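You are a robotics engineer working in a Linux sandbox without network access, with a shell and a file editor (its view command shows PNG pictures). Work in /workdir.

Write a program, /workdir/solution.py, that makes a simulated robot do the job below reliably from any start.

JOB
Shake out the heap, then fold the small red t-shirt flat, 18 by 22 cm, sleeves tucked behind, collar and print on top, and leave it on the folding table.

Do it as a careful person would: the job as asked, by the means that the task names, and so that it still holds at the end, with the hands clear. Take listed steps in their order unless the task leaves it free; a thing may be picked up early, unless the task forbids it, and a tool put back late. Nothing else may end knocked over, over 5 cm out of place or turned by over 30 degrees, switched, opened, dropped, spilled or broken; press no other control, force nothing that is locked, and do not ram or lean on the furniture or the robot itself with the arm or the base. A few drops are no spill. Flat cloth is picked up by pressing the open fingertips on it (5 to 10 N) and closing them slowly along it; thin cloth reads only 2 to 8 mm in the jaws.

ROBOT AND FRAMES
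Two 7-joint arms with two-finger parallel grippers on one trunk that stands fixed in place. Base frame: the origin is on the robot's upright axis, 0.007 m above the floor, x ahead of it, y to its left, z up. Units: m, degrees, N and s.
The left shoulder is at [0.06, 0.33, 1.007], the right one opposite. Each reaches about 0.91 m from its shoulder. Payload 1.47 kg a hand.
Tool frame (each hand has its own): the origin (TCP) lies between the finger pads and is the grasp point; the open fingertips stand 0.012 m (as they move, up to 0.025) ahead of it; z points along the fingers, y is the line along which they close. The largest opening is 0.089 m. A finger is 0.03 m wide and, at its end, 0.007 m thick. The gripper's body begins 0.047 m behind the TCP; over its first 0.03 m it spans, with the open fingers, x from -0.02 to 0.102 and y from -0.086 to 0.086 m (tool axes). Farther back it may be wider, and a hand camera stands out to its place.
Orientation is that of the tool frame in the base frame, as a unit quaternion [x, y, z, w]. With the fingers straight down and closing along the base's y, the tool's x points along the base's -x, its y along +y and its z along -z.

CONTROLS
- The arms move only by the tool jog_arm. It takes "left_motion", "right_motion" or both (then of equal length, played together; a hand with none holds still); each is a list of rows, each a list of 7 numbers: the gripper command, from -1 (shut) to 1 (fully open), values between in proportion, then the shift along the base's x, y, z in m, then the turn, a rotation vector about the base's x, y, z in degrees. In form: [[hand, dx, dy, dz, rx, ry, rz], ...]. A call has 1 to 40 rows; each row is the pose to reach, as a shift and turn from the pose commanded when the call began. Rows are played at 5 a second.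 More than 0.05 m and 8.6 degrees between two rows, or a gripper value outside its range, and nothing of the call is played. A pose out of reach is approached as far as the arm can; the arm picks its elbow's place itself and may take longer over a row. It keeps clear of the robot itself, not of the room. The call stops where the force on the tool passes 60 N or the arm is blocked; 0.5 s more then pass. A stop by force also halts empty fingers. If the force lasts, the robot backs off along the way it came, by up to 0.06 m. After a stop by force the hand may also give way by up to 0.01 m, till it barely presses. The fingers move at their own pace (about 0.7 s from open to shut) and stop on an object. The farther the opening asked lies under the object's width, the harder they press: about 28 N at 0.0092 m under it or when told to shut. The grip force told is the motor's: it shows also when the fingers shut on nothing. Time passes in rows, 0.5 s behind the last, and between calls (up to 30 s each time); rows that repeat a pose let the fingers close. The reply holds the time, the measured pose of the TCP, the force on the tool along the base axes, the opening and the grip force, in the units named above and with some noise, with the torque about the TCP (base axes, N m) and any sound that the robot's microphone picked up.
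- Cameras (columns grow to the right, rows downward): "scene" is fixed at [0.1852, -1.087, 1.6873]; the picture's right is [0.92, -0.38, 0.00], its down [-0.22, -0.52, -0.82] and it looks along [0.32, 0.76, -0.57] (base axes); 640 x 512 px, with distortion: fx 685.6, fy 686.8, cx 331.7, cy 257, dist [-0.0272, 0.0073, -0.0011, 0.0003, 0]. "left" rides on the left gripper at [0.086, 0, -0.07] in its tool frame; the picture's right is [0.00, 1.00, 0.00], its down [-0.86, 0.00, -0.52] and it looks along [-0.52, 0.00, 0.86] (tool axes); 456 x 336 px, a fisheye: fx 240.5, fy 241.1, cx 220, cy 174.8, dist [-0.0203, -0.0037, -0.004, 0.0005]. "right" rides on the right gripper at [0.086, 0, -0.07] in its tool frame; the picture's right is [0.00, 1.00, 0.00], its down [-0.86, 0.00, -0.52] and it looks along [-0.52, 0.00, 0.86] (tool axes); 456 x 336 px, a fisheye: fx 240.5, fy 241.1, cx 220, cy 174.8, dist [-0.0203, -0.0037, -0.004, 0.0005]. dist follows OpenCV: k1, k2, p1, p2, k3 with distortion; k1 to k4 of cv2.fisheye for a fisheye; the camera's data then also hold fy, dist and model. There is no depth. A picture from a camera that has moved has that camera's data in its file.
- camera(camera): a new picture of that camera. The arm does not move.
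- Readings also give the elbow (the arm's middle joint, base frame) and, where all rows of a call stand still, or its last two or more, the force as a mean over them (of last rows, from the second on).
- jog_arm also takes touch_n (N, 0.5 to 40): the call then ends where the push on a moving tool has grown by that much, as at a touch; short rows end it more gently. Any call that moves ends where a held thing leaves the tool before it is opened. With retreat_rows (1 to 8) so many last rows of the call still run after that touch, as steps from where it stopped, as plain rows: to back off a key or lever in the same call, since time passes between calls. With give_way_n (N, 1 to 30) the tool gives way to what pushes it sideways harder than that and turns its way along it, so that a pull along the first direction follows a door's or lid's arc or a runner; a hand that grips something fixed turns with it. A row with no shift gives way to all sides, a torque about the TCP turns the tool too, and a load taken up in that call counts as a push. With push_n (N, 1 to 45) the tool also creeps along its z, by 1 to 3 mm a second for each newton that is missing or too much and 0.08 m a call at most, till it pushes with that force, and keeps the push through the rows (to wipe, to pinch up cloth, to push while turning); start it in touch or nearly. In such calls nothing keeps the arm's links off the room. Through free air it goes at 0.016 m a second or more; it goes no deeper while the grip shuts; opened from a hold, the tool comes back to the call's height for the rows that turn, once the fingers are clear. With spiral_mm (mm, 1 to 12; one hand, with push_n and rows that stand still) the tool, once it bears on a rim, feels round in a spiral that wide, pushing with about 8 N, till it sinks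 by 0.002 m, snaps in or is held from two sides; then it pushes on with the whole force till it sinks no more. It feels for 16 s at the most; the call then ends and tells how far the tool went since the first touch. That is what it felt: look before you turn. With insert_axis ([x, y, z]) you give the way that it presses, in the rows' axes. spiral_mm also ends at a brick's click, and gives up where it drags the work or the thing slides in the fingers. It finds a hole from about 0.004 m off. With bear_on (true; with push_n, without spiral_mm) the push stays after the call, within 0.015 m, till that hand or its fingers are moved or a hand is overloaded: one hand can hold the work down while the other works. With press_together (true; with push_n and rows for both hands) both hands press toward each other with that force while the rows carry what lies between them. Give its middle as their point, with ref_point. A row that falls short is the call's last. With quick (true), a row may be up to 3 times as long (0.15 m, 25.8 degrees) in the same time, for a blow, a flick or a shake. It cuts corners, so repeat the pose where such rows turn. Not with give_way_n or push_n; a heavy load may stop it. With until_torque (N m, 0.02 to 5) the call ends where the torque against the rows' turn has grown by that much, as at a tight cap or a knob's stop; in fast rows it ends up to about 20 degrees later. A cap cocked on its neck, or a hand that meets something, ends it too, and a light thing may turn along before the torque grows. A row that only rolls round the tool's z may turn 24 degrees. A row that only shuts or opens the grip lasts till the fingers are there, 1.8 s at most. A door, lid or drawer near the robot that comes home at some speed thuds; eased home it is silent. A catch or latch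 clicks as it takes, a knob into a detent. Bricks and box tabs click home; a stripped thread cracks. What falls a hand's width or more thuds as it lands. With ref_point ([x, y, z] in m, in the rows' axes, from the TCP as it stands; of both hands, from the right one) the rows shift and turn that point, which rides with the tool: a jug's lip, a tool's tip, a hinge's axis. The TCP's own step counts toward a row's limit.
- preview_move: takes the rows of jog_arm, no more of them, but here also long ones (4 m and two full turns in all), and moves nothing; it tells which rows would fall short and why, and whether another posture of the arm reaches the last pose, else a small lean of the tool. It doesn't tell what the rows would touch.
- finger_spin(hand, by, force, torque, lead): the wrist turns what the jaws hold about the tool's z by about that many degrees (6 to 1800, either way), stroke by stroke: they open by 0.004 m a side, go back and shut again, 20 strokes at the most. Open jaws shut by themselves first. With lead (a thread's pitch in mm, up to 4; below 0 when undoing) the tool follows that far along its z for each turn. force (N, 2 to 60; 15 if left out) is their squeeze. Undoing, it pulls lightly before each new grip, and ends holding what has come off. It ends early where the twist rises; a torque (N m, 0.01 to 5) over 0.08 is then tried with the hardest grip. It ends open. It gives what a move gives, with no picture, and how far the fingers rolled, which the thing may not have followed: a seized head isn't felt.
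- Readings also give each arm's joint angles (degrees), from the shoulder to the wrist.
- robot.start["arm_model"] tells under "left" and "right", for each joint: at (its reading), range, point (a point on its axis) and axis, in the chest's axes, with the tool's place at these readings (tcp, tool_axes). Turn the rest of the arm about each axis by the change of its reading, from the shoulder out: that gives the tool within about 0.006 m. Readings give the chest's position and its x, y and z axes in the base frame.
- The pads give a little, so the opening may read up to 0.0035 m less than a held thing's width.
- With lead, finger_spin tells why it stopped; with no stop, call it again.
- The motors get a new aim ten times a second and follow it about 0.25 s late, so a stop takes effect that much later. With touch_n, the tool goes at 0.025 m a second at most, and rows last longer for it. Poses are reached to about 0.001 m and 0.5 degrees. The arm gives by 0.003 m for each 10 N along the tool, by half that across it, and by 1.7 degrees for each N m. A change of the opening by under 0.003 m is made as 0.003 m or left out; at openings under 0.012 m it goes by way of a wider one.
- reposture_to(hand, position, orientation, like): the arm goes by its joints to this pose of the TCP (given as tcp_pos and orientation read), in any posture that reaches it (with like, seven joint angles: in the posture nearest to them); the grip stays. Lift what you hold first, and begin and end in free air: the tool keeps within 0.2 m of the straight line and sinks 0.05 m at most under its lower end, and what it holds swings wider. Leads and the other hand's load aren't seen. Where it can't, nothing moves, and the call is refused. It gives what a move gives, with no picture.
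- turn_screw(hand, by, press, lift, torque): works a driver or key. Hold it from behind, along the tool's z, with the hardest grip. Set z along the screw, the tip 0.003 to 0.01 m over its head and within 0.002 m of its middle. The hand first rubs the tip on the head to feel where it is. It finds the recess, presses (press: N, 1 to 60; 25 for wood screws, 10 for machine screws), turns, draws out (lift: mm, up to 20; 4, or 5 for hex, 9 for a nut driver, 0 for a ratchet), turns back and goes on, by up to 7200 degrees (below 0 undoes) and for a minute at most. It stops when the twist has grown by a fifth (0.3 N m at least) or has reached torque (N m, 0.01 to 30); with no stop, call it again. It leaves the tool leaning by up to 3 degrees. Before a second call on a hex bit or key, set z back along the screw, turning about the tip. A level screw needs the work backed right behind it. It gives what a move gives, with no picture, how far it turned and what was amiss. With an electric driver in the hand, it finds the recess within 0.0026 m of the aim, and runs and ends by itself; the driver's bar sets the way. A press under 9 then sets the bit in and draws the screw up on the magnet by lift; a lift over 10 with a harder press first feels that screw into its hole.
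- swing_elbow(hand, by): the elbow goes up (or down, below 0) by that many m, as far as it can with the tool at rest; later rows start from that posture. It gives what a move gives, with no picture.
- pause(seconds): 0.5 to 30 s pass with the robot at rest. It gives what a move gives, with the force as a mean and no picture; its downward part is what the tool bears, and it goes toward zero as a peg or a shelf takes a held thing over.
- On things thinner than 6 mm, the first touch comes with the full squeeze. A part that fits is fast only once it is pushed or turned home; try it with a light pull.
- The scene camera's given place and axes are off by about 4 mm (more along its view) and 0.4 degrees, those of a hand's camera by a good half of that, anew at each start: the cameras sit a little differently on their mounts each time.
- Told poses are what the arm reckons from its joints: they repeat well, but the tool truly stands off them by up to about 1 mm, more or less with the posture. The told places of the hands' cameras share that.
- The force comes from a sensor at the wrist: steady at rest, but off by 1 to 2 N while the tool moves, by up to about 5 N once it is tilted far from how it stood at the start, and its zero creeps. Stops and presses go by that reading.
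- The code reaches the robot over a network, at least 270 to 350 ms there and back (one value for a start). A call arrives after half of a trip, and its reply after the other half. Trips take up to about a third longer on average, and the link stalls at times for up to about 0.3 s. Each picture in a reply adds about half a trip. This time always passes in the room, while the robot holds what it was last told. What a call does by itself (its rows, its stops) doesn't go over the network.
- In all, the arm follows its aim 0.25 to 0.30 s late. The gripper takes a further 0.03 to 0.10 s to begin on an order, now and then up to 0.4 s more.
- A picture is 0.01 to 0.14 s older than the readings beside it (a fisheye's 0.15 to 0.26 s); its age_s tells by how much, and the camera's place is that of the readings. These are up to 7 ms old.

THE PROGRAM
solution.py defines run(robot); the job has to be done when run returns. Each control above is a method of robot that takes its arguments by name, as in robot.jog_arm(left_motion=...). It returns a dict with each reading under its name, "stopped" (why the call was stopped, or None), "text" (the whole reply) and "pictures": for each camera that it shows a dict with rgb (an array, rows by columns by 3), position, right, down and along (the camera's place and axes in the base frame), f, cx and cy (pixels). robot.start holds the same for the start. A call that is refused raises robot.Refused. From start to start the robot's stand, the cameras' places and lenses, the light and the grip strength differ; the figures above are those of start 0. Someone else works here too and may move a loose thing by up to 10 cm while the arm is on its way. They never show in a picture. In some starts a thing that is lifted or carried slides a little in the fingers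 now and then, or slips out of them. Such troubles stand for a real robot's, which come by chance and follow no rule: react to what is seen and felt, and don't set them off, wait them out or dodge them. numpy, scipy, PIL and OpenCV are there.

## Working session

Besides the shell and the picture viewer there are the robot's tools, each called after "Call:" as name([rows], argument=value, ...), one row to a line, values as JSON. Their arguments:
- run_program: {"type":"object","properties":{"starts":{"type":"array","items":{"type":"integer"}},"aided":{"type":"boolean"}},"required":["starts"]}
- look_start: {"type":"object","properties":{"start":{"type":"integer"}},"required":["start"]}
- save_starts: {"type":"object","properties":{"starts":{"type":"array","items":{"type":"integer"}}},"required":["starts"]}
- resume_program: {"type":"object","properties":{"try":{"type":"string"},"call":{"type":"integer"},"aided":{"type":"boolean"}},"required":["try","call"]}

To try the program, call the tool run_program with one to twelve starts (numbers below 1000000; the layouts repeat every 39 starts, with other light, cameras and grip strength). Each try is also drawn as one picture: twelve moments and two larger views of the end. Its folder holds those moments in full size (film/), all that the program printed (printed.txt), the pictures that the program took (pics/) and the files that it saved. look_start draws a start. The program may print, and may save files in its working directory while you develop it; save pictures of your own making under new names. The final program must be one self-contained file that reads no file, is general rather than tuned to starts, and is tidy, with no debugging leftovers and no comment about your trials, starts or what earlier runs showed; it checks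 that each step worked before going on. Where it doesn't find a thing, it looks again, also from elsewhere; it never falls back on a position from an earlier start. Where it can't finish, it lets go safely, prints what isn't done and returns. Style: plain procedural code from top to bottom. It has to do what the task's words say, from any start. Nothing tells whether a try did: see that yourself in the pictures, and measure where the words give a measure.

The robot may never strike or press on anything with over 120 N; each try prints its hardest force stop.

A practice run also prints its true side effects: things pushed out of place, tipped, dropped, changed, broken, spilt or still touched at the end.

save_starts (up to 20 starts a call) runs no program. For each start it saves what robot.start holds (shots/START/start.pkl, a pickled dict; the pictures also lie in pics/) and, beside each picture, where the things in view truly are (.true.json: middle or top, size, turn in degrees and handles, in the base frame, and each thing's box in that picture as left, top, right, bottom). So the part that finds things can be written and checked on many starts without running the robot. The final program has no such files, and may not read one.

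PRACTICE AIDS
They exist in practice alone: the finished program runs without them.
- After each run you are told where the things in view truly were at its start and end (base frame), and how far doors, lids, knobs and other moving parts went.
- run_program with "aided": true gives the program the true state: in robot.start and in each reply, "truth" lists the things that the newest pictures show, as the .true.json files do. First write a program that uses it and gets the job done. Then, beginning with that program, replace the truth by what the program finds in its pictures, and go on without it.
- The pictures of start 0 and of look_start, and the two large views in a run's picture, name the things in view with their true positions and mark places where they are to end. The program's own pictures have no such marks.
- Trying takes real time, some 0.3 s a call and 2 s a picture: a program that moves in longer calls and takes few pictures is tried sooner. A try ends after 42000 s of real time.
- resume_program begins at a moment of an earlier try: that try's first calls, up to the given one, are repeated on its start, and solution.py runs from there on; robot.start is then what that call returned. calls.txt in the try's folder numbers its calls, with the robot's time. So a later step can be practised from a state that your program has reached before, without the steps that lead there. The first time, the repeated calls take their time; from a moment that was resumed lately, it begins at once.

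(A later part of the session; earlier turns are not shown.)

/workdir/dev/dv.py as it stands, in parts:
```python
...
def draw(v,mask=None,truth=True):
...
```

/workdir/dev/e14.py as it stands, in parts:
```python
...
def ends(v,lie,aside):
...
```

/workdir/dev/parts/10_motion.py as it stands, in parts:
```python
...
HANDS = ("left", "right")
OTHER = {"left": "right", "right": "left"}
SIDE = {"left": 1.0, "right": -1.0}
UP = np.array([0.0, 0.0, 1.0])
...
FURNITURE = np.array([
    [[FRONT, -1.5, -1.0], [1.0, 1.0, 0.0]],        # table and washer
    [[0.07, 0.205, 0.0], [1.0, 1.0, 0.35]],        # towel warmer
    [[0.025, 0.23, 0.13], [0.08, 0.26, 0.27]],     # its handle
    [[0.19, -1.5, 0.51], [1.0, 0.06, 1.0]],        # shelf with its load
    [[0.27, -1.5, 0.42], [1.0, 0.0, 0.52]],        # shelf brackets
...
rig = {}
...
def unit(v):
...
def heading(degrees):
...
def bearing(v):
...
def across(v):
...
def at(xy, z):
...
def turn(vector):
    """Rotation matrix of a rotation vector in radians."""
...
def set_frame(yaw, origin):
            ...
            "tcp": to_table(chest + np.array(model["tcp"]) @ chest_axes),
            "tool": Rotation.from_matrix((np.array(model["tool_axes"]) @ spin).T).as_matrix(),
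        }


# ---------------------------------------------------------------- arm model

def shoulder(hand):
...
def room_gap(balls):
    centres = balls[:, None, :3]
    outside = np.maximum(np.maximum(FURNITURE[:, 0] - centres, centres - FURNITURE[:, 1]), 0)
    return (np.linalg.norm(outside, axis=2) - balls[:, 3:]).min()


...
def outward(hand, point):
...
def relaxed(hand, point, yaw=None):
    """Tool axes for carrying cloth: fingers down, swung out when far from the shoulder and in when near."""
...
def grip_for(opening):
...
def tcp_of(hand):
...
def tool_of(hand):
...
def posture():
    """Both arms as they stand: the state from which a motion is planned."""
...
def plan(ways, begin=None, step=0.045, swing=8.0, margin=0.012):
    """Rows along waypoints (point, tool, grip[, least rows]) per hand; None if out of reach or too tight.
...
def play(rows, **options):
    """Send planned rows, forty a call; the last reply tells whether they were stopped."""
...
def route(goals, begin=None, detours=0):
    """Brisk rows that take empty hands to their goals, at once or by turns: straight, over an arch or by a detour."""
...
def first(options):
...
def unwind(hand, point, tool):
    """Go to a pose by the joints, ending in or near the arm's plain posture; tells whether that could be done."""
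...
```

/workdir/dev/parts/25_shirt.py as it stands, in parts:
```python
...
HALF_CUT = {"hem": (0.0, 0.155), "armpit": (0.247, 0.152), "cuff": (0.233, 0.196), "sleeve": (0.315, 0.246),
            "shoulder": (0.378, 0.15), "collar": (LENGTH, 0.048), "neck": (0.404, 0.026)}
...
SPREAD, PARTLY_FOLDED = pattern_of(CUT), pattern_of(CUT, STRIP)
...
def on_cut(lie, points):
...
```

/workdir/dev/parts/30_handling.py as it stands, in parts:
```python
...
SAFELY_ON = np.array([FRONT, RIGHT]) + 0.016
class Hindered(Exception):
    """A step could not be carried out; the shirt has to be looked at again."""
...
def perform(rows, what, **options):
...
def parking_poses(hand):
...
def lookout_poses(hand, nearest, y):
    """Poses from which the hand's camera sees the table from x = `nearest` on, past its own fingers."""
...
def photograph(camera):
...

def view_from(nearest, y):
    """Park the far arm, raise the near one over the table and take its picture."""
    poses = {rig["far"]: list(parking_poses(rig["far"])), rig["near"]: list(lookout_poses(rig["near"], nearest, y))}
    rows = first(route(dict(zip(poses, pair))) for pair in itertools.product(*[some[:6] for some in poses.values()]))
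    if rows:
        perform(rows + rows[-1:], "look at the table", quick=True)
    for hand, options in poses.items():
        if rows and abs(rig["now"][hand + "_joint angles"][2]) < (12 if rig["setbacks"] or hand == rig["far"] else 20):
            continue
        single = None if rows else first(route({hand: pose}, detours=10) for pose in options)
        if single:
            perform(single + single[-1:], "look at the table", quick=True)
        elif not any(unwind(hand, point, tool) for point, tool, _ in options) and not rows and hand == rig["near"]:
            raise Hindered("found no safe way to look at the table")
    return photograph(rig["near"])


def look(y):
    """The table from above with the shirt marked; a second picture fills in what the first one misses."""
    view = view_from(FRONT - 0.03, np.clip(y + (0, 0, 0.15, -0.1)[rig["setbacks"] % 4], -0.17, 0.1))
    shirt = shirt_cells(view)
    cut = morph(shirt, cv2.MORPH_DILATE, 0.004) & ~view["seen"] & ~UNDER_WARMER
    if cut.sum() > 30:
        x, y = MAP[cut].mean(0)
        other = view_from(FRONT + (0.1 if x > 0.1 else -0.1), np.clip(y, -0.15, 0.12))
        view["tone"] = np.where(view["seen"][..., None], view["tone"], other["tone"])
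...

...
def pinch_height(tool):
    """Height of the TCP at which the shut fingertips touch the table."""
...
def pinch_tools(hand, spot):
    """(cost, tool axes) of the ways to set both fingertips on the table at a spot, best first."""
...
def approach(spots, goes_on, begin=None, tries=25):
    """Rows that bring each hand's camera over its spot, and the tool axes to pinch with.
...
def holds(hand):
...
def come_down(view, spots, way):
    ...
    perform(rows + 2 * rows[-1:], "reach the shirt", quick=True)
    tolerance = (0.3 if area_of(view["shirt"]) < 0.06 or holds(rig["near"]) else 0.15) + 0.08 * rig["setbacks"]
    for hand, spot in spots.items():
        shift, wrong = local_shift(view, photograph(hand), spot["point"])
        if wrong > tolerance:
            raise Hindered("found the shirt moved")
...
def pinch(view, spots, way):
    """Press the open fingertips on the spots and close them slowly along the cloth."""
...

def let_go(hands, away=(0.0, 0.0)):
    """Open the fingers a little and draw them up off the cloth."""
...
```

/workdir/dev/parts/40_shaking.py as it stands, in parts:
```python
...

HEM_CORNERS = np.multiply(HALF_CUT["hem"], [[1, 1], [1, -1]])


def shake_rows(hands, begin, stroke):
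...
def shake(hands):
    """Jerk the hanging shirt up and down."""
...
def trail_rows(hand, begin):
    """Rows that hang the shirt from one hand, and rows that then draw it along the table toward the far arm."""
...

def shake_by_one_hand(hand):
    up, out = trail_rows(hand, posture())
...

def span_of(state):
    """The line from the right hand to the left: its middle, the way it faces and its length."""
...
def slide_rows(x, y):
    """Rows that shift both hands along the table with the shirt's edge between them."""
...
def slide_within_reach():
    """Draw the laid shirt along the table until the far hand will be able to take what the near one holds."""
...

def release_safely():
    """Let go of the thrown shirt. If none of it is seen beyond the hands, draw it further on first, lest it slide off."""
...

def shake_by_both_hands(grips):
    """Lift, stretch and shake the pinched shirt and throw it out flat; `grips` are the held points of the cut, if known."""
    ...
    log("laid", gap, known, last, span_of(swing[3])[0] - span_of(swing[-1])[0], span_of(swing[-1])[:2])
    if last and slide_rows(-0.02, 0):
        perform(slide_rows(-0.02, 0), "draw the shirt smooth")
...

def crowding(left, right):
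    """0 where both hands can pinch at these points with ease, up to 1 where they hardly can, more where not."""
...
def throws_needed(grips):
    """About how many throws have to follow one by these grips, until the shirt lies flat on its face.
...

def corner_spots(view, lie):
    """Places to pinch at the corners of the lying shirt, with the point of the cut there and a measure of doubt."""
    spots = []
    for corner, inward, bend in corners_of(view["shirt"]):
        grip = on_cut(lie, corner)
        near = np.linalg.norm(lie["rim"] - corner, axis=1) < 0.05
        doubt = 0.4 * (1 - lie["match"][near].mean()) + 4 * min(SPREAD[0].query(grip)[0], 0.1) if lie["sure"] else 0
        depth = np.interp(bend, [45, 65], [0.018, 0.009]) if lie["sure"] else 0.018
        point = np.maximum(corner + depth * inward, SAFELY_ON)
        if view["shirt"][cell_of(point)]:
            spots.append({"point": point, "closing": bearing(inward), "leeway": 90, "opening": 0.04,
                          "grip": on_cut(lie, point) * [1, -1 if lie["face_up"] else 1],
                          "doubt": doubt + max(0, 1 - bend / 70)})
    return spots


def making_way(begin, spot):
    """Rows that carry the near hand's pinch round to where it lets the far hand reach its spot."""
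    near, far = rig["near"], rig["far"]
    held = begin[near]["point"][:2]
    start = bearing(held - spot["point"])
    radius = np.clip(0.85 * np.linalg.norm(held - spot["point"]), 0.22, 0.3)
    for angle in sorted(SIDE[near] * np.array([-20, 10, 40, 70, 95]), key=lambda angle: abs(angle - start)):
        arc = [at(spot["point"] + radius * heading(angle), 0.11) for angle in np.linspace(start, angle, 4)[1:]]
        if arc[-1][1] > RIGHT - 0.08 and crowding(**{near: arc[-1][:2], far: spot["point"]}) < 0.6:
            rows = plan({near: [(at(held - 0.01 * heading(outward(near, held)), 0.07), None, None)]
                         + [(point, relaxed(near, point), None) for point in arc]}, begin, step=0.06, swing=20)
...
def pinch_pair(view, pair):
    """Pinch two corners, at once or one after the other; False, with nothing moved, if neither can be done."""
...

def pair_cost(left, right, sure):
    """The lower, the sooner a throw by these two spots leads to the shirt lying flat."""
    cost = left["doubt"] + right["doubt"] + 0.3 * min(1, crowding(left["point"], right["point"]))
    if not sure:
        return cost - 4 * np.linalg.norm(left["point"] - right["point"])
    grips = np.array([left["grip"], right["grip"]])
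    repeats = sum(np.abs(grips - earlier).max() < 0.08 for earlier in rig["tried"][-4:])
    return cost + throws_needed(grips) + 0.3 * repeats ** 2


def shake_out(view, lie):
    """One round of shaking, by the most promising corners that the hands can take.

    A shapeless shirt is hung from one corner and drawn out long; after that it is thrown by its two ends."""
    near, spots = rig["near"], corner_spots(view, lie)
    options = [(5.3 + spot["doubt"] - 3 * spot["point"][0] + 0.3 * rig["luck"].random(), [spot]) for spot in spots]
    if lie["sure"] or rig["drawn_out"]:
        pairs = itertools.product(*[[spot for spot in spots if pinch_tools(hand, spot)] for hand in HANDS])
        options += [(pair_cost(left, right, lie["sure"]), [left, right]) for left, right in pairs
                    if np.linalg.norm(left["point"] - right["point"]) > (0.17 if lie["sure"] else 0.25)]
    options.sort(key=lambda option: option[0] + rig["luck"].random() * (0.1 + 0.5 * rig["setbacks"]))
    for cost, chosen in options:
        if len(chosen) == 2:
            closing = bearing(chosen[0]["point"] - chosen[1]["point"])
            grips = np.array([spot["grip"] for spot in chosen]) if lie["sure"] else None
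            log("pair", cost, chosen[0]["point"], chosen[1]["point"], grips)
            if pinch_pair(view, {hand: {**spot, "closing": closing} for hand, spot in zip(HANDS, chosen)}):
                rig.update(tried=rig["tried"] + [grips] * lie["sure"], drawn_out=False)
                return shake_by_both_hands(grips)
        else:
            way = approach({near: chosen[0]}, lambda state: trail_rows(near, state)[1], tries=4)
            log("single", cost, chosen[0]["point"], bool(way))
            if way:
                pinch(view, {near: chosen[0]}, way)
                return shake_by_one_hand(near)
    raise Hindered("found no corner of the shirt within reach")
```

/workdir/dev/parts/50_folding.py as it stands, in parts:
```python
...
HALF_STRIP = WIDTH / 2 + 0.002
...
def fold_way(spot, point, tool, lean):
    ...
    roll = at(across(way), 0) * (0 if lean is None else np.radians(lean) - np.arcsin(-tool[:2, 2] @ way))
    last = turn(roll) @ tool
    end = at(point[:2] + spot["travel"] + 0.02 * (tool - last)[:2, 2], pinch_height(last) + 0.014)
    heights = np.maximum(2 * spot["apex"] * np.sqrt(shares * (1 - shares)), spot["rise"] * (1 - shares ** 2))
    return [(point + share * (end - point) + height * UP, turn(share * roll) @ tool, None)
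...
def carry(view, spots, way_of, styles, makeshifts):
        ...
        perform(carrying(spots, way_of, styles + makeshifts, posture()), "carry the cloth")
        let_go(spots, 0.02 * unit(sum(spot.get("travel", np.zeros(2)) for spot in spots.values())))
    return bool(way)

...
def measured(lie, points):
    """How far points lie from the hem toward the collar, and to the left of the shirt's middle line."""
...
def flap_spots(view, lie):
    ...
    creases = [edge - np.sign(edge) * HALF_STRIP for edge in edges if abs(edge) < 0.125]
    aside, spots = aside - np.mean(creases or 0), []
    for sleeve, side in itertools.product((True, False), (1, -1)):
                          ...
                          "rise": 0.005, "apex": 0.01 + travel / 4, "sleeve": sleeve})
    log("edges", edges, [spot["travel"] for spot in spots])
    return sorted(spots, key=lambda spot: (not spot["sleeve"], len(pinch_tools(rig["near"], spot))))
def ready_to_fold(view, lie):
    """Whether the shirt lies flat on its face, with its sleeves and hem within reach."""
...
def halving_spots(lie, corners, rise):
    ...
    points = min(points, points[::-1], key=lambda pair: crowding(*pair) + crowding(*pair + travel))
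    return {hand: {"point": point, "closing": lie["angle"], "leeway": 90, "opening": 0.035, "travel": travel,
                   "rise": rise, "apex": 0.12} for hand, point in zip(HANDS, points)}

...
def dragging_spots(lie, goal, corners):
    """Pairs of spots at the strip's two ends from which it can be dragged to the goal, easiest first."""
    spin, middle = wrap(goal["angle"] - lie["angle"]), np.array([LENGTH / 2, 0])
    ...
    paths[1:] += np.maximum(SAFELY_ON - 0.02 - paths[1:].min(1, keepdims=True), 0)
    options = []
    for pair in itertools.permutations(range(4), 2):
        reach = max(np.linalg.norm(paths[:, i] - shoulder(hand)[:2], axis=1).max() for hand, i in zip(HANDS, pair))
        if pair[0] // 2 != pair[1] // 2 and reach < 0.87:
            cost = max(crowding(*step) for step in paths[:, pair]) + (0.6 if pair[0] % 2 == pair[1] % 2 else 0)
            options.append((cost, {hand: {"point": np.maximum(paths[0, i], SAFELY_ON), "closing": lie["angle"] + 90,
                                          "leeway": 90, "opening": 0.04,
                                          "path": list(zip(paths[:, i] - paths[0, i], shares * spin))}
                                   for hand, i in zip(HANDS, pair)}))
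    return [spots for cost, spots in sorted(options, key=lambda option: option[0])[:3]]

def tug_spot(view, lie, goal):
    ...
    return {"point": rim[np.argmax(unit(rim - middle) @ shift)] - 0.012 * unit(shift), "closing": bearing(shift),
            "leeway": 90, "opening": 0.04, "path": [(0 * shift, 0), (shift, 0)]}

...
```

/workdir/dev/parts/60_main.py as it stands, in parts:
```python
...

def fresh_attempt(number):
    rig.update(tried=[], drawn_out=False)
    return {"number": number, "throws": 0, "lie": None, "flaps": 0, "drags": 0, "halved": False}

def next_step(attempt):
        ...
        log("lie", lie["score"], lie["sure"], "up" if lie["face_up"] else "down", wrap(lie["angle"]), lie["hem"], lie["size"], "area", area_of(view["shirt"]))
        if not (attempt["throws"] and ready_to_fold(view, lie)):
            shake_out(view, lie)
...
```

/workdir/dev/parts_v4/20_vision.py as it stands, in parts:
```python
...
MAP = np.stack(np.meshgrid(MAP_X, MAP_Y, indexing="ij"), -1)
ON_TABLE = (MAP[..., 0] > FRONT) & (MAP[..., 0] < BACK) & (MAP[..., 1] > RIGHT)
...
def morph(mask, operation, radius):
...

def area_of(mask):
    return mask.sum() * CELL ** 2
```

```bash
cd /workdir/dev && cp -r parts parts_v5 && cat sub.py kb.py kb.sh wt.sh ew.py; ls; sed -n '/s036/,/s041/p' ../runs/023_start19/log.txt | cut -c1-200
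```

```text
def sub(f,a,b):
    s=open(f).read(); assert s.count(a)==1,(f,a,s.count(a)); open(f,'w').write(s.replace(a,b))
def cut(f,a,b,new):
    s=open(f).read(); i=s.index(a); j=s.index(b,i+1) if b else len(s); open(f,'w').write(s[:i]+new+s[j:])
M,V,R,H,S,F=['parts/'+n+'.py' for n in('10_motion','20_vision','25_shirt','30_handling','40_shaking','50_folding')]
"""kinematic benchmark of the fold stage: kb.py seeds..."""
from feas import *
import dv,time
from fake import Fake
out=[]; VERB=os.environ.get('V')
def lg(*a):
    if a[0]=='carry':
        ok=a[-1] is True; s=list(a[1].values())[0]
        out.append(('.' if not VERB else '\n   '+('D' if s[2] is None else f'S{s[2]}')+str(a[2])+str([x if isinstance(x,str) else x.round(2).tolist() for x in a[-1] or ()])) if not ok else f'D{len(a[1])}' if s[2] is None else 'F' if len(a[1])==1 else f' S{s[2]}/{a[2][0]}')
dv.log=lg; dv.photograph=lambda c:None; dv.local_shift=lambda *a:(rng.normal(0,0.003,2),0)
if VERB=='2':
    import collections; CNT=collections.Counter(); _fo=dv.follow; LAST={}
    def fo(h,j,*a):
        LAST['j']=j; return _fo(h,j,*a)
    dv.follow=fo
    def tracer(n):
        f=getattr(dv,n)
        def w(*a,**k):
            r=f(*a,**k)
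            if not r: CNT[n[:4]+':'+'/'.join(x[:5] for x in rig['why'] if isinstance(x,str))+(str((LAST['j'][[1,2,3,5]]/20).round().astype(int)*20) if 'reach' in rig['why'][:2][1:2] and len(rig['why'])==3 else '') if len(rig['why'])==3 else n[:4]+':arms']+=1
            return r
        setattr(dv,n,w)
    for n in('route','descent','carrying'): tracer(n)
    def lg2(*a):
        lg(*a)
        if a[0]=='carry': out.append('' if a[-1] is True else str(CNT.most_common(4))); CNT.clear()
    dv.log=lg2
for seed in map(int,sys.argv[1:]):
    i=seed%39; rng=np.random.default_rng(seed); setup(i); out.clear(); t=time.time()
    rob=Fake(i); rob.r.update({k:np.array(v).tolist() for k,v in rig['now'].items()}); rig.update(robot=rob,now=dict(rob.r))
    lie=dict(hem=np.array([rng.uniform(-0.20,-0.15),rng.uniform(-0.13,-0.07)]),angle=rng.uniform(-10,8),size=1)
    def see(poly):
        view_from(FRONT-0.03,np.clip(placed(lie,[.21,0])[1]+(0,0,.15,-.1)[rig['setbacks']%4],-0.17,0.1)); return ideal(lie,poly)
    try:
        v=see(CUT); sp=flap_spots(v,lie)
        for s in sp:
            try: fold_flap(v,s)
            except Hindered as e: out.append('<'+str(e)[:30]+'>'); put_down(False)
            see(CUT)
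        for k in range(5):
            v=see(dv.STRIP)
            try:
                if fold_in_half(v,lie,(0.01,0.19,0.233) if k else (0.01,)): break
                g=swivel(v,lie,(0.01,0.19,0.233)); a=g['angle']+rng.normal(0,3.5)
                lie=dict(hem=placed(g,[.21,0])+rng.normal(0,0.01,2)-0.21*heading(a),angle=a,size=1); rig['setbacks']=0
            except Hindered as e: out.append('<'+str(e)[-20:]+'>'); put_down(False); rig['setbacks']+=1
        else: out.append('FAIL')
        see(CUT)
    except Hindered as e: out.append('!!'+str(e))
    print(seed,round(rig['yaw']),''.join(out),f'{time.time()-t:.0f}s',flush=True)
#!/bin/bash
export OMP_NUM_THREADS=1 OPENBLAS_NUM_THREADS=1
echo "$@" | xargs -n2 -P2 timeout 560 python3 kb.py | sort -k2 -n | paste -d'|' - -
#!/bin/bash
rm -rf /tmp/fake/w_start*; export OMP_NUM_THREADS=1 OPENBLAS_NUM_THREADS=1
echo "$@" | xargs -n1 -P2 timeout 280 python3 world.py
python3 brief.py /tmp/fake/w_start*
CAP1,CAP2,WALL=250,450,6000
def variant(): pass
_flaw=flaw_of
def flaw_of(*a):
    photograph('scene'); f=_flaw(*a); print('done' if not f else 'Not',f); return f
brief.py
cache.py
chain.py
chain2.py
chain3.py
chain4.py
dv.py
e0.py
e1.py
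e10.py
e11.py
e12.py
e13.py
e14.py
e15.py
e16.py
e17.py
e2.py
e3.py
e4.py
e5.py
e6.py
e7.py
e8.py
e9.py
ew.py
fake.py
feas.py
fres.py
fv.py
fw.py
kb.py
kb.sh
kb2.py
kin.py
last.py
matplotlib_free.py
mk.py
mkset.py
mont.py
packs.py
parts
parts_v1
parts_v2
parts_v3
parts_v4
parts_v5
rec.py
seq.py
sinfo.py
sub.py
t1.py
t10.py
t11.py
t12.py
t13.py
t14.py
t15.py
t16.py
t17.py
t18.py
t19.py
t2.py
t20.py
t21.py
t22.py
t23.py
t24.py
t25.py
t26.py
t27.py
t28.py
t29.py
t3.py
t30.py
t31.py
t32.py
t33.py
t34.py
t35.py
t36.py
t37.py
t38.py
t39.py
t4.py
t40.py
t40.txt
t41.py
t42.py
t43.py
t44.py
t45.py
t5.py
t50.py
t51.py
t52.py
t53.py
t54.py
t6.py
t7.py
t8.py
t9.py
tops.py
tp.py
util.py
views.pk
world.py
wt.sh
xdev.py
xlib.py
== s036 364s 0.45 0.036
   tracked 0.757 {hem:[-0.034, 0.154] angle:-94.132 size:0.986}
   edges (0.072 -0.087) ()
   strip 0.168 0.430 {hem:[-0.027, 0.151] size:1.000 angle:-96.987}
   carry {left:([-0.14, -0.233] [0.044, 0.355] 0.010) right:([-0.015, -0.257] [0.044, 0.355] 0.010)} (45 25) (left reach [-0.103, 0.071, 0.123])
   carry {left:([-0.14, -0.233] [0.044, 0.355] 0.010) right:([-0.015, -0.257] [0.044, 0.355] 0.010)} (None -25) (right reach [-0.054, -0.213, 0.186])
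   carry {left:([-0.14, -0.233] [0.031, 0.251] 0.190) right:([-0.015, -0.257] [0.031, 0.251] 0.190)} (45 25) (left reach [-0.111, 0.006, 0.098])
   carry {left:([-0.14, -0.233] [0.031, 0.251] 0.190) right:([-0.015, -0.257] [0.031, 0.251] 0.190)} (None -25) (right reach [-0.036, -0.215, 0.197])
   carry {left:([-0.14, -0.233] [0.025, 0.206] 0.233) right:([-0.015, -0.257] [0.025, 0.206] 0.233)} (45 25) (left reach [-0.116, -0.036, 0.098])
   carry {left:([-0.14, -0.233] [0.025, 0.206] 0.233) right:([-0.015, -0.257] [0.025, 0.206] 0.233)} (None -25) (right reach [-0.03, -0.162, 0.252])
   HINDERED could not bring the shirt's shoulders within reach (right reach [-0.061, -0.221, 0.275])
  reposture right [67.9, -0.6, -47.5, 62.6, -9.4, 99.0, 22.4] [17. -0.  3. 63. -8. 99. 22.] 395.6
    -> [67.9, -0.4, -47.5, 62.3, -9.2, 99.1, 22.4] 397.7 None
== s037 398s 0.45 0.036
   tracked 0.771 {hem:[-0.036, 0.154] angle:-93.985 size:0.983}
   edges (0.074 -0.086) ()
   strip 0.169 0.432 {hem:[-0.028, 0.151] size:1.000 angle:-96.931}
   carry {left:([-0.14, -0.233] [0.043, 0.355] 0.010) right:([-0.015, -0.256] [0.043, 0.355] 0.010)} (45 25) (left reach [-0.103, 0.071, 0.123])
   carry {left:([-0.14, -0.233] [0.043, 0.355] 0.010) right:([-0.015, -0.256] [0.043, 0.355] 0.010)} (None -25) (right reach [-0.023, -0.153, 0.253])
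   carry {left:([-0.14, -0.233] [0.03, 0.251] 0.190) right:([-0.015, -0.256] [0.03, 0.251] 0.190)} (45 25) (left reach [-0.111, 0.006, 0.098])
   carry {left:([-0.14, -0.233] [0.03, 0.251] 0.190) right:([-0.015, -0.256] [0.03, 0.251] 0.190)} (None -25) (right reach [-0.015, -0.256, 0.125])
   carry {left:([-0.14, -0.233] [0.025, 0.206] 0.233) right:([-0.015, -0.256] [0.025, 0.206] 0.233)} (45 25) (left reach [-0.116, -0.036, 0.098])
   carry {left:([-0.14, -0.233] [0.025, 0.206] 0.233) right:([-0.015, -0.256] [0.025, 0.206] 0.233)} (None -25) (right reach [-0.033, -0.17, 0.279])
   HINDERED could not bring the shirt's shoulders within reach (right reach [-0.019, -0.136, 0.345])
  reposture right [76.9, -0.9, -30.6, 67.8, -22.3, 94.2, 46.1] [ 38.  -1.   8.  67. -21.  94.  46.] 430.4
    -> [76.8, -0.7, -30.7, 67.3, -22.1, 94.4, 45.9] 432.3 None
== s038 432s 0.45 0.036
   tracked 0.766 {hem:[-0.036, 0.152] angle:-94.000 size:0.980}
   edges (0.074 -0.085) ()
   strip 0.168 0.428 {hem:[-0.026, 0.149] size:1.000 angle:-97.066}
   carry {left:([-0.138, -0.237] [0.044, 0.359] 0.010) right:([-0.016, -0.26] [0.044, 0.359] 0.010)} (45 25) (arms [0.025, 0.072, 0.108])
   carry {left:([-0.138, -0.237] [0.044, 0.359] 0.010) right:([-0.016, -0.26] [0.044, 0.359] 0.010)} (None -25) (right reach [-0.063, -0.209, 0.181])
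   carry {left:([-0.138, -0.237] [0.032, 0.254] 0.190) right:([-0.016, -0.26] [0.032, 0.254] 0.190)} (45 25) (arms [0.017, 0.007, 0.038])
   carry {left:([-0.138, -0.237] [0.032, 0.254] 0.190) right:([-0.016, -0.26] [0.032, 0.254] 0.190)} (None -25) (right reach [-0.046, -0.145, 0.23])
   carry {left:([-0.138, -0.237] [0.026, 0.21] 0.233) right:([-0.016, -0.26] [0.026, 0.21] 0.233)} (45 25) (right reach [-0.064, -0.222, 0.189])
   carry {left:([-0.138, -0.237] [0.026, 0.21] 0.233) right:([-0.016, -0.26] [0.026, 0.21] 0.233)} (None -25) (right reach [-0.049, -0.244, 0.193])
   goal {hem:[-0.017, 0.113] angle:-100.000 size:1.000}
   carry {left:([-0.093, 0.126] None None) right:([-0.016, -0.26] None None)} ((0.800 1) (0.800 0) (0.400 1) (0.200 0)) True
   shift [-0.002, -0.008] 0.014
   shift [0.004, -0.01] 0.009
478s/4057 pinch l[-0.093, 0.117, 0.031]w6.8 r[-0.011, -0.27, 0.026]w6.5
483s/4132 let_go l[-0.086, 0.085, 0.15]w28.5 r[-0.024, -0.306, 0.152]w28.5
  reposture right [60.0, -4.8, -40.6, 66.3, -11.5, 98.2, 20.5] [12. -4.  3. 67. -7. 97. 17.] 486.4
    -> [15.3, -3.5, -0.6, 66.6, -7.0, 97.4, 17.8] 488.4 None
== s041 488s 0.45 0.035
```

```bash
cd /workdir/dev && cat > p1.py <<'E'
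from sub import *
N='parts/60_main.py'
# room
sub(M,'''            "tool": Rotation.from_matrix((np.array(model["tool_axes"]) @ spin).T).as_matrix(),
        }
''','''            "tool": Rotation.from_matrix((np.array(model["tool_axes"]) @ spin).T).as_matrix(),
        }
    rig["room"] = FURNITURE.copy()
    rig["room"][-1, 0, 1] = max(FURNITURE[-1, 0, 1], shoulder("left")[1] + 0.142)  # the upright arm clears the rail
''')
sub(M,'np.maximum(np.maximum(FURNITURE[:, 0] - centres, centres - FURNITURE[:, 1]), 0)','np.maximum(np.maximum(rig["room"][:, 0] - centres, centres - rig["room"][:, 1]), 0)')
# looking
cut(H,'def view_from(','def look(','''def view_from(nearest, y):
    """Raise the near hand over the table and take its picture. The far arm parks, unless it holds the shirt."""
    near, far = rig["near"], rig["far"]
    poses = {} if holds(far) else {far: list(parking_poses(far))}
    poses[near] = list(lookout_poses(near, nearest, y))
    rows = first(route(dict(zip(poses, some))) for some in itertools.product(*[each[:6] for each in poses.values()]))
    if rows:
        perform(rows + rows[-1:], "look at the table", quick=True)
    for hand, options in () if rows else poses.items():
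        single = first(route({hand: pose}, detours=10) for pose in options)
        if single:
            perform(single + single[-1:], "look at the table", quick=True)
        elif not any(unwind(hand, point, tool) for point, tool, _ in options) and hand == near:
            raise Hindered("found no safe way to look at the table")
    view = photograph(near)
    for hand in poses:
        if abs(rig["now"][hand + "_joint angles"][2]) > (12 if rig["setbacks"] or hand == far else 28):
            any(unwind(hand, point, tool) for point, tool, _ in parking_poses(hand))
    return view


''')
sub(H,'''& ~view["seen"] & ~UNDER_WARMER
''','''& ~view["seen"] & ~UNDER_WARMER
    if holds(rig["far"]):
        cut &= np.linalg.norm(MAP - tcp_of(rig["far"])[:2], axis=-1) > 0.2
''')
sub(H,'''    tolerance = (0.3 if area_of(view["shirt"]) < 0.06 or holds(rig["near"]) else 0.15) + 0.08 * rig["setbacks"]
    for hand, spot in spots.items():
        shift, wrong = local_shift(view, photograph(hand), spot["point"])
''','''    tolerance = (0.3 if area_of(view["shirt"]) < 0.06 else 0.15) + 0.08 * rig["setbacks"]
    for hand, spot in spots.items():
        close = photograph(hand)
        shift, wrong = tip_shift(close, spot["point"]) if holds(rig["near"]) else local_shift(view, close, spot["point"])
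''')
sub(V,'''def area_of(''','''def tip_shift(view, point):
    """The way from a point to the corner of cloth that was dragged off it, and 1 if there is none, else 0."""
    cloth, inside = shirt_cells(view), morph(view["seen"], cv2.MORPH_ERODE, 0.012)
    tips = [(1000 * np.linalg.norm(corner - point) - bend, corner + 0.011 * inward - point)
            for corner, inward, bend in (corners_of(cloth) if cloth.sum() > 200 else ())
            if inside[cell_of(corner)] and np.linalg.norm(corner - point) < 0.08]
    return (min(tips, key=lambda tip: tip[0])[1], 0) if tips else (np.zeros(2), 1)


def area_of(''')
cut(H,'def let_go(',None,'''def leaving_ways(hand, stroke):
    """Ways to open the fingers a little, stroke the freed edge flat and draw them up, best first."""
    point, tool, opened = tcp_of(hand), tool_of(hand), max(rig["grip"][hand], grip_for(0.028))
    homeward, ways = -at(heading(outward(hand, point)), 0), []
    styles = [(1, 0), (1, 15), (1, 30), (0.6, 20), (0.6, -10)] * bool(np.any(stroke)) + [(0, 0)]
    for (share, swing), (back, rise) in itertools.product(styles, ((0, 0.11), (0.06, 0.09), (-0.04, 0.05))):
        swung = turn(np.radians(-swing) * at(across(unit(stroke)), 0)) @ tool
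        over = point + share * at(stroke, 0.01) + 0.02 * (tool - swung)[:, 2]
        ways.append([(point + 0.001 * UP, None, opened, 2), (over, swung, None, 2),
                     (over + back * homeward + rise * UP, None, None)])
    return ways


def let_go(hands, strokes=None):
    """Release the cloth; `strokes` tells for each hand which way its edge has to fall."""
    ways = {hand: leaving_ways(hand, strokes[hand] if strokes else np.zeros(2)) for hand in hands}
    picks = sorted(itertools.product(*[range(len(some)) for some in ways.values()]), key=sum)
    rows = first(plan({hand: ways[hand][i] for hand, i in zip(hands, pick)}, margin=0.0) for pick in picks)
    if strokes: log("stroke", *[np.linalg.norm((rows[-3][hand]["point"] - tcp_of(hand))[:2]) for hand in hands if rows])
    if not rows:
        state = posture()
        rows = [{"moving": hands, **{hand: {**state[hand], "point": tcp_of(hand) + rise * UP, "grip": grip_for(0.03)}
                                     for hand in hands}} for rise in (0, 0, 0.02, 0.04)]
    perform(rows, "let go")
''')
# shaking
cut(S,'def shake_by_one_hand(','def span_of(','''def leave_drawn_out(hand, rows):
    """Let go at the end of a draw. The shirt's trailing end, which hung lowest, is the one to take next."""
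    way = unit((rows[-1][hand]["point"] - rows[0][hand]["point"])[:2])
    rig.update(tried=[], draws=rig["draws"] + 1, promising=-way)
    let_go([hand], {hand: 0.04 * way})


def shake_by_one_hand(hand):
    up, out = trail_rows(hand, posture())
    perform(up, "lift the shirt", quick=True)
    shake([hand])
    perform(out, "draw the shirt out", quick=True)
    leave_drawn_out(hand, out)


''')
cut(S,'def release_safely(','def shake_by_both_hands(','''def make_sure_it_landed():
    """If none of the thrown shirt is seen beyond the hands, draw it further onto the table, lest it slide off."""
    x, landed = span_of(posture())[0][0], np.zeros_like(ON_TABLE)
    for camera in ("scene", *HANDS):
        landed |= shirt_cells(photograph(camera)) & ON_TABLE & (MAP[..., 0] > x + 0.06)
        if area_of(landed) > 0.012:
            return
    log("short landing", area_of(landed))
    inward = np.arange(-0.06 - x, 0.02, -0.02)
    if len(inward):
        perform(first(slide_rows(shift, 0) for shift in inward), "get the shirt onto the table")


''')
cut(S,'''    if last and slide_rows(-0.02, 0):''','def crowding(','''    handing_over = known and grips[HANDS.index(rig["near"]), 0] < 0.12
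    if last and slide_rows(-0.02, 0):
        perform(slide_rows(-0.02, 0), "draw the shirt smooth")
    elif handing_over:
        slide_within_reach()
    make_sure_it_landed()
    rig.update(draws=0, gap=gap, promising=np.array([-0.3, SIDE[rig["far"]]] if last else [1.0, 0.0]))
    let_go(HANDS if handing_over else [rig["near"]], {hand: np.array([-0.025, 0.035 * SIDE[hand]]) for hand in HANDS})


def put_down(shaking):
    """After a setback: open the hands. A shirt that is being shaken is drawn out along the table first."""
    keeper = first(hand for hand in (rig["near"], rig["far"]) if shaking and holds(hand) and tcp_of(hand)[2] > 0.08)
    others = [hand for hand in HANDS if hand != keeper and rig["grip"][hand] < 0.9]
    if others:
        let_go(others)
    if keeper:
        rows = first(route({OTHER[keeper]: pose}) for pose in parking_poses(OTHER[keeper]))
        if rows:
            play(rows, quick=True)
        up, out = trail_rows(keeper, posture())
        if up:
            play(up + out, quick=True)
            return leave_drawn_out(keeper, out)
        low = at(np.clip(tcp_of(keeper)[:2], (-0.08, -0.2), (0.1, 0.05)), 0.06)
        rows = plan({keeper: [(low, relaxed(keeper, low), None)]}, margin=0.0)
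        if rows:
            play(rows, quick=True)
        let_go([keeper])


''')
cut(S,'def corner_spots(','def making_way(','''def corner_spots(view, lie):
    """Places to pinch at the corners of the lying shirt, with the point of the cut there and a measure of doubt.

    What the far hand still holds is among them, and is surer than any new pinch."""
    spots, mirror = [], [1, -1 if lie["face_up"] else 1]
    for corner, inward, bend in corners_of(view["shirt"]):
        grip = on_cut(lie, corner)
        near = np.linalg.norm(lie["rim"] - corner, axis=1) < 0.05
        doubt = 0.4 * (1 - lie["match"][near].mean()) + 4 * min(SPREAD[0].query(grip)[0], 0.1) if lie["sure"] else 0
        depth = np.interp(bend, [45, 65], [0.018, 0.009]) if lie["sure"] or not rig["draws"] else 0.018
        point = np.maximum(corner + depth * inward, SAFELY_ON)
        if view["shirt"][cell_of(point)]:
            spots.append({"point": point, "closing": bearing(inward), "leeway": 90, "opening": 0.04, "held": False,
                          "grip": on_cut(lie, point) * mirror, "doubt": doubt + max(0, 1 - bend / 70)})
    if holds(rig["far"]):
        point = tcp_of(rig["far"])[:2]
        grip = on_cut(lie, point) * mirror
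        for corner in HEM_CORNERS:
            grip = 0.96 * corner if np.linalg.norm(grip - corner) < 0.11 else grip
        spots = [spot for spot in spots if np.linalg.norm(spot["point"] - point) > 0.17]
        spots.append({"point": point, "held": True, "grip": grip, "doubt": -0.8})
    return spots


''')
sub(S,'''    near, far = rig["near"], rig["far"]
    way = crowding(pair["left"]["point"], pair["right"]["point"]) < 1 and approach(pair, hoist_rows)
    if way:
        pinch(view, pair, way)
        return True
    way = approach({near: pair[near]}, lambda state: making_way(state, pair[far]), tries=2)
''','''    near, far = rig["near"], rig["far"]
    free = {hand: spot for hand, spot in pair.items() if not spot["held"]}
    way = crowding(pair["left"]["point"], pair["right"]["point"]) < 1 and approach(free, hoist_rows)
    if way:
        pinch(view, free, way)
        return True
    way = far in free and approach({near: pair[near]}, lambda state: making_way(state, pair[far]), tries=2)
''')
cut(S,'def pair_cost(',None,'''def pair_cost(left, right, sure):
    """The lower, the sooner a throw by these two spots leads to the shirt lying flat; infinite if it is of no use.

    Of a shirt whose cut can't be made out, the ends of a long draw are worth a throw, and so is a corner that has
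    fallen forward from between two such ends."""
    apart = np.linalg.norm(left["point"] - right["point"])
    cost = left["doubt"] + right["doubt"] + 0.3 * min(1, crowding(left["point"], right["point"]))
    if sure and apart > 0.17:
        grips = np.array([left["grip"], right["grip"]])
        repeats = sum(np.abs(grips - earlier).max() < 0.08 for earlier in rig["tried"][-4:])
        return cost + throws_needed(grips) + 0.3 * repeats ** 2
    if rig["draws"] and apart > max(0.43 - 0.06 * rig["draws"], 0.25):
        return cost - 4 * apart
    held, free = (left, right) if left["held"] else (right, left)
    forward = free["point"][0] - held["point"][0]
    if held["held"] and rig["gap"] > 0.465 and forward > 0.13 and free["doubt"] < 0.3 and 0.22 < apart < 0.47:
        return cost + 5 - forward
    return np.inf


def shake_out(view, lie):
    """One round of shaking, by the most promising corners that the hands can take.

    A shapeless shirt is hung from one corner and drawn out long; after that it is thrown by two corners."""
    near, far, spots = rig["near"], rig["far"], corner_spots(view, lie)
    middle = MAP[view["shirt"]].mean(0)
    options = [(5.6 + spot["doubt"] - 4 * (spot["point"] - middle) @ rig["promising"], [spot])
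               for spot in spots if not spot["held"]]
    pairs = itertools.product(*[[spot for spot in spots if (hand == far if spot["held"] else pinch_tools(hand, spot))]
                                for hand in HANDS])
    options += [(pair_cost(left, right, lie["sure"]), [left, right]) for left, right in pairs]
    options.sort(key=lambda option: option[0] + rig["luck"].random() * (0.1 + 0.5 * rig["setbacks"]))
    for cost, chosen in options:
        if cost == np.inf or holds(far) and not any(spot["held"] for spot in chosen):
            break
        if len(chosen) == 2:
            closing = bearing(chosen[0]["point"] - chosen[1]["point"])
            grips = np.array([spot["grip"] for spot in chosen]) if lie["sure"] else None
            log("pair", cost, chosen[0]["point"], chosen[1]["point"], grips, "held" * holds(far))
            if pinch_pair(view, {hand: {**spot, "closing": closing} for hand, spot in zip(HANDS, chosen)}):
                rig["tried"] += [grips] * lie["sure"]
                return shake_by_both_hands(grips)
        else:
            way = approach({near: chosen[0]}, lambda state: trail_rows(near, state)[1], tries=4)
            log("single", cost, chosen[0]["point"], bool(way))
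            if way:
                pinch(view, {near: chosen[0]}, way)
                return shake_by_one_hand(near)
    if not holds(far):
        raise Hindered("found no corner of the shirt within reach")
    return let_go([far], OUTWARD_STROKES)
''')
sub(S,'''{hand: np.array([-0.025, 0.035 * SIDE[hand]]) for hand in HANDS})''','OUTWARD_STROKES)')
sub(S,'''HEM_CORNERS = np.multiply(HALF_CUT["hem"], [[1, 1], [1, -1]])
''','''HEM_CORNERS = np.multiply(HALF_CUT["hem"], [[1, 1], [1, -1]])
OUTWARD_STROKES = {hand: np.array([-0.025, 0.035 * SIDE[hand]]) for hand in HANDS}
''')
# folding
sub(F,'''pinch_height(last) + 0.014)
''','''pinch_height(last) + clearance)
''')
sub(F,'''    last = turn(roll) @ tool
''','''    last = turn(roll) @ tool
    clearance = np.interp(np.linalg.norm(spot["travel"]), [0.06, 0.2], [0.01, 0.022]) + 0.012 * abs(last[2, 1])
''')
sub(F,'''        let_go(spots, 0.02 * unit(sum(spot.get("travel", np.zeros(2)) for spot in spots.values())))
''','''        let_go(spots, {hand: spot["stroke"] for hand, spot in spots.items()})
''')
cut(F,'''    aside, spots = aside - np.mean(creases or 0), []''','''    log("edges"''','''    middle, spots = np.mean(creases or 0), []
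    for sleeve, side in itertools.product((True, False), (1, -1)):
        tip = np.argmax(np.where(along > 0.2, side * aside + 0.2 * along, -1) if sleeve else
                        np.where(along < 0.16, side * aside - 0.15 * along, -1))
        inward = unit(MAP[view["shirt"] & (np.linalg.norm(MAP - rim[tip], axis=-1) < 0.04)].mean(0) - rim[tip])
        point, way = np.maximum(rim[tip] + 0.011 * inward, SAFELY_ON), heading(lie["angle"] - 90 * side)
        flap = side * (measured(lie, point)[1] - middle) - HALF_STRIP
        travel = max(2 * flap + np.interp(flap, [0.095, 0.15], [0.012, -0.025]), 0.1) if sleeve else 2 * flap + 0.034
        if side * (aside[tip] - middle) > HALF_STRIP + (0.028 if sleeve else 0.016):
            spots.append({"point": point, "closing": lie["angle"] + 90, "leeway": 90, "opening": 0.035,
                          "travel": max(travel, 0.05) * way, "stroke": 0.04 * way, "rise": 0.005,
                          "apex": 0.01 + travel / 4, "sleeve": sleeve})
''')
sub(F,'''"leeway": 90, "opening": 0.035, "travel": travel,
                   "rise": rise, "apex": 0.12}''','''"leeway": 90, "opening": 0.03, "travel": travel,
                   "stroke": 0.06 * unit(travel), "rise": rise, "apex": 0.14}''')
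sub(F,'''            cost = max(crowding(*step) for step in paths[:, pair]) + (0.6 if pair[0] % 2 == pair[1] % 2 else 0)
            options.append((cost, {hand: {"point": np.maximum(paths[0, i], SAFELY_ON), "closing": lie["angle"] + 90,
                                          "leeway": 90, "opening": 0.04,
''','''            cost = max(crowding(*step) for step in paths[:, pair]) + pushing[list(pair)].sum()
            options.append((cost, {hand: {"point": np.maximum(paths[0, i], SAFELY_ON), "closing": lie["angle"] + 90,
                                          "leeway": 90, "opening": 0.035,
                                          "stroke": 0.035 * unit(paths[-1, i] - paths[-1, i ^ 1]),
''')
sub(F,'''    options = []
    for pair in itertools.permutations''','''    inward = unit(paths[:, [1, 0, 3, 2]] - paths)
    pushing = (np.diff(paths, axis=0) * inward[1:]).sum(2).clip(0).sum(0) * [6, 6, 2, 2]
    options = []
    for pair in itertools.permutations''')
sub(F,'from which it can be dragged to the goal, easiest first.','from which it can be dragged to the goal; leading corners first.')
sub(F,'option[0])[:3]]','option[0])[:4]]')
sub(F,'''"leeway": 90, "opening": 0.04, "path": [(0''','''"leeway": 90, "opening": 0.04, "stroke": 0.035 * unit(shift), "path": [(0''')
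# main
sub(N,'''def fresh_attempt(number):
    rig.update(tried=[], drawn_out=False)
''','''def fresh_attempt(number):
    rig.update(tried=[], draws=0, gap=0.0, promising=np.array([0.7, SIDE[rig["far"]] * bool(number)]))
''')
sub(N,'if not (attempt["throws"] and ready_to_fold(view, lie)):','if holds(rig["far"]) or not (attempt["throws"] and ready_to_fold(view, lie)):')
E
python3 p1.py && grep -n "drawn_out" *.py parts/* | cut -c1-80; cat feas.py | head -30; wc -l world.py; cat world.py
```

```text
p1.py:84:cut(S,'def shake_by_one_hand(','def span_of(','''def leave_drawn_out(ha
p1.py:96:    leave_drawn_out(hand, out)
p1.py:137:            return leave_drawn_out(keeper, out)
p1.py:287:    rig.update(tried=[], drawn_out=False)
t44.py:11:        v,lie=get(k); lie['sure']=True; rig['drawn_out']=False; L.clea
parts/40_shaking.py:37:def leave_drawn_out(hand, rows):
parts/40_shaking.py:49:    leave_drawn_out(hand, out)
parts/40_shaking.py:222:            return leave_drawn_out(keeper, out)
from dv import *
def setup(i):
    R,o=true_frame(i); s=load(i); rig.update(start=s,now=s,grip={h:1.0 for h in HANDS},luck=np.random.default_rng(0),setbacks=0,why=None)
    set_frame(np.degrees(np.arctan2(R[1,0],R[0,0])),o); rig['near']=min(HANDS,key=lambda h:np.linalg.norm(shoulder(h)[:2]-[0,-0.05])); rig['far']=OTHER[rig['near']]
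    now={}
    for h,poses in((rig['far'],parking_poses(rig['far'])),(rig['near'],lookout_poses(rig['near'],FRONT-0.03,-0.07))):
        for p,M,_ in poses:
            q=min((np.array([a,0,0,90,0,90,0.]) for a in range(-150,151,5)),key=lambda q:np.linalg.norm(arm_pose(h,q)[0]-p)); p0,M0=arm_pose(h,q)[:2]
            for k in np.linspace(0,1,12):
                q=None if q is None else follow(h,q,p0+k*(p-p0),turn(k*turn_between(M0,M))@M0)
            if q is not None and room_gap(arm_balls(h,q))>0.015: break
        now.update({h+'_joint angles':q,h+'_tcp_pos':rig['axes']@p+rig['origin'],h+'_orientation':Rotation.from_matrix(rig['axes']@M).as_quat(),h+'_gripper_width':0.089})
    rig['now']=now
def ideal(lie,poly):
    m=cells_within(placed(lie,poly)); return {'shirt':m,'seen':m|True}
STRIP=np.array([(0,-.09),(.4,-.09),(.42,-.048),(.42,.048),(.4,.09),(0,.09)])
78 world.py
"""fake robot with an origami shirt, for logic + kinematics tests"""
from fake import *
from matplotlib_free import inside
from scipy import ndimage
HALF=np.array([(0,-0.42),(0.155,-0.42),(0.152,-0.173),(0.196,-0.187),(0.246,-0.105),(0.15,-0.042),(0.048,0),(0.028,-0.014),(0,-0.017)])
POLY=np.vstack([HALF,HALF[-2:0:-1]*[-1,1]])
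G=np.stack(np.meshgrid(np.arange(-.25,.25,.002),np.arange(-.43,.01,.002)),-1).reshape(-1,2); G=G[inside(POLY,G)]
def un(v): return v/np.linalg.norm(v)
def ac(v): return np.array([-v[1],v[0]])
class World(Fake):
    def __init__(s,i,seed=0):
        super().__init__(i); s.R,s.o=true_frame(i); s.rng=np.random.default_rng(seed+i); s.held={}; s.high=False; s.rays={}
        s.U=G*s.rng.uniform(.97,1.03); s.X=s.U.copy(); s.up=np.ones(len(G),bool); s.lay=np.zeros(len(G))
        for k in range(4):
            a=s.rng.uniform(0,7); s.fold(s.X.mean(0)+0.03*np.array([np.cos(a),np.sin(a)]),np.array([np.cos(a),np.sin(a)]))
        s.X+=[-0.19-s.X[:,0].min(),0.0-s.X[:,1].mean()]
    def flat(s,c,ang,up):
        d=np.array([np.cos(ang),np.sin(ang)]); s.X=c+np.outer(s.U[:,1]+0.21,d)-np.outer(s.U[:,0],ac(d))*(1 if up else -1); s.up[:]=up; s.lay[:]=0
    def fold(s,p,n,top=True):
        d=(s.X-p)@n; m=d>0; s.X[m]-=2*np.outer(d[m],n); s.up[m]^=True; s.lay[m]=(2*s.lay.max()+1 if top else 2*s.lay.min()-1)-s.lay[m]
    def tcp(s,h): return (np.array(s.r[h+'_tcp_pos'])-s.o)@s.R
    def jog_arm(s,**k):
        if 'touch_n' in k and len(s.held)==2 and s.tcp('left')[2]>0.2:
            g=np.linalg.norm(s.U[s.held['left']]-s.U[s.held['right']])
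            n=1+sum(np.linalg.norm(np.array(s.r['left_tcp_pos'])+a[1:4]-s.r['right_tcp_pos']-b[1:4])<g for a,b in zip(k['left_motion'],k['right_motion'])); cut=n<len(k['left_motion'])
            k['left_motion']=k['left_motion'][:n];k['right_motion']=k['right_motion'][:n]; r=super().jog_arm(**k)
            if cut: r['stopped']='as was asked'
            return r
        before={h:s.tcp(h) for h in('left','right')}
        r=super().jog_arm(**k)
        for h in('left','right'):
            if h+'_motion' in k and k[h+'_motion'][-1][0]<-0.99 and h not in s.held:
                d=np.linalg.norm(s.X-s.tcp(h)[:2],axis=1); s.held[h]=np.argmin(np.maximum(d,0.004)-1e-6*s.lay)
        if getattr(s,'laid',0) and len(s.held)==2 and r['left_gripper_width']<0.01: s.X+=(s.tcp('left')-before['left'])[:2]*[0,1]
        s.high|=any(s.tcp(h)[2]>0.3 for h in s.held)
        if len(s.held)==2 and s.tcp('left')[2]<0.1<before['left'][2]: s.dir=before['left'][:2]+np.array(k['left_motion'][-5][1:4])@s.R[:,:2]-s.tcp('left')[:2]
        opened=[h for h in s.held if r[h+'_gripper_width']>0.01]
        if not opened: s.top=max(r_[3] for h in('left','right') for r_ in k.get(h+'_motion',[]))
        if len(opened)==1<len(s.held): del s.held[opened[0]]; opened=[]
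        if s.held and (opened or (s.high and all(s.tcp(h)[2]<0.1 for h in s.held))):
            P=[(before[h] if opened else s.tcp(h))[:2] for h in s.held]; tw=np.sign(before[list(s.held)[0]][1]-P[0][1]+1e-9); I=list(s.held.values()); U=s.U-s.U[I[0]]
            if not s.high:
                p=s.X[I].mean(0); q=np.mean(P,0)
                if getattr(s,'laid',0): pass
                elif len(I)==2 and s.top<0.03:
                    a=np.angle(complex(*(P[1]-P[0]))/complex(*(s.X[I[1]]-s.X[I[0]]))); s.X=q+(s.X-p)@Rz(a)[:2,:2].T
                elif np.linalg.norm(q-p)<0.012: pass
                elif (q-p)@(p-s.X.mean(0))>0: s.X+=q-p
                else: s.fold((p+q)/2,un(p-q))
            elif len(I)==2:
                e=un(U[I[1]]); E=un(P[1]-P[0]); sg=np.sign(U.mean(0)@ac(e)); SG=np.sign(ac(E)@s.dir)
                s.X=P[0]+np.outer(U@e,E)+np.outer(U@ac(e),ac(E))*sg*SG; s.up[:]=sg*SG>0; s.lay[:]=0; s.fold(P[0]-0.022*SG*ac(E),-SG*ac(E),s.rng.random()<.5)
            else:
                e=un(U.mean(0)); s.X=P[0]+tw*(np.outer(U@e,[0,1])+np.outer(U@ac(e),[-1,0])); s.up[:]=True; s.lay[:]=0
                for n in([1,-.25*tw],[-1,-.25*tw])*3: s.fold(P[0]-[0,0.06*tw],un(np.array(n)),s.rng.random()<.5)
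            s.laid=not opened; s.held={} if opened else s.held; s.high=False
        return r
    def camera(s,camera):
        p=dict(s.start['pictures'][camera])
        if camera not in s.rays:
            H,W=p['rgb'].shape[:2]; s.rays[camera]=ray({**p,'right':[1,0,0],'down':[0,1,0],'along':[0,0,1]},np.stack(np.meshgrid(np.arange(W),np.arange(H)),-1)).reshape(H,W,3)
        if camera!='scene':
            M=Rot.from_quat(s.r[camera+'_orientation']).as_matrix(); p.update(position=s.r[camera+'_tcp_pos']+M@[0.086,0,-0.07],right=M[:,1],down=M@un(np.array([-.86,0,-.52])),along=M@un(np.array([-.52,0,.86])))
        D=s.rays[camera]@np.array([p['right'],p['down'],p['along']])@s.R; e=(p['position']-s.o)@s.R; Q=e[:2]+D[...,:2]*(-e[2]/np.minimum(D[...,2:],-1e-3))
        col=np.tile(np.array([150,40,45],np.uint8),(len(G),1)); u,v=np.abs(G[:,0]),-G[:,1]
        col[s.up&(u<.044)&((abs(v-.09)<.014)|(abs(v-.175)<.014))]=(215,215,205); col[s.up&(u<.066)&(abs(v-.138)<.011)]=(200,170,30)
        im=np.full((600,700,3),180,np.uint8); o=np.argsort(s.lay,kind='stable'); ij=((s.X[o]+[.5,.7])/.002)
        J=(ij[:,None]+[(.25,.25),(.75,.25),(.25,.75),(.75,.75)]).astype(int).reshape(-1,2); im[J[:,0],J[:,1]]=np.repeat(col[o],4,0)
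        p['rgb']=cv2.remap(im,((Q[...,1]+.7)/.002).astype('f4'),((Q[...,0]+.5)/.002).astype('f4'),1,borderValue=(180,180,180))
        K=[np.argmin(np.linalg.norm(G-q,axis=1)) for q in((-.155,-.42),(.155,-.42),(.246,-.105),(-.246,-.105),(0,0))]; B=np.c_[s.X[K],np.zeros(5)]@s.R.T+s.o
        return {'text':'','pictures':{camera:p},'truth':[dict(name='shirt',own_corners=B[:4],neck=B[4],lies_open=round((im[...,0]!=180).sum()/len(G)*0.9,2))]}
if __name__=='__main__':
    for i in sys.argv[1:]:
        d=f'/tmp/fake/w_start{i}'; os.system(f'rm -rf {d}; mkdir -p {d}'); os.chdir(d)
        sp=importlib.util.spec_from_file_location('sol','/workdir/solution.py');m=importlib.util.module_from_spec(sp);sp.loader.exec_module(m)
        try: m.run(World(int(i)%39,int(i)//39))
        except Exception:
            import traceback; print('start',i,traceback.format_exc()[-500:])
```

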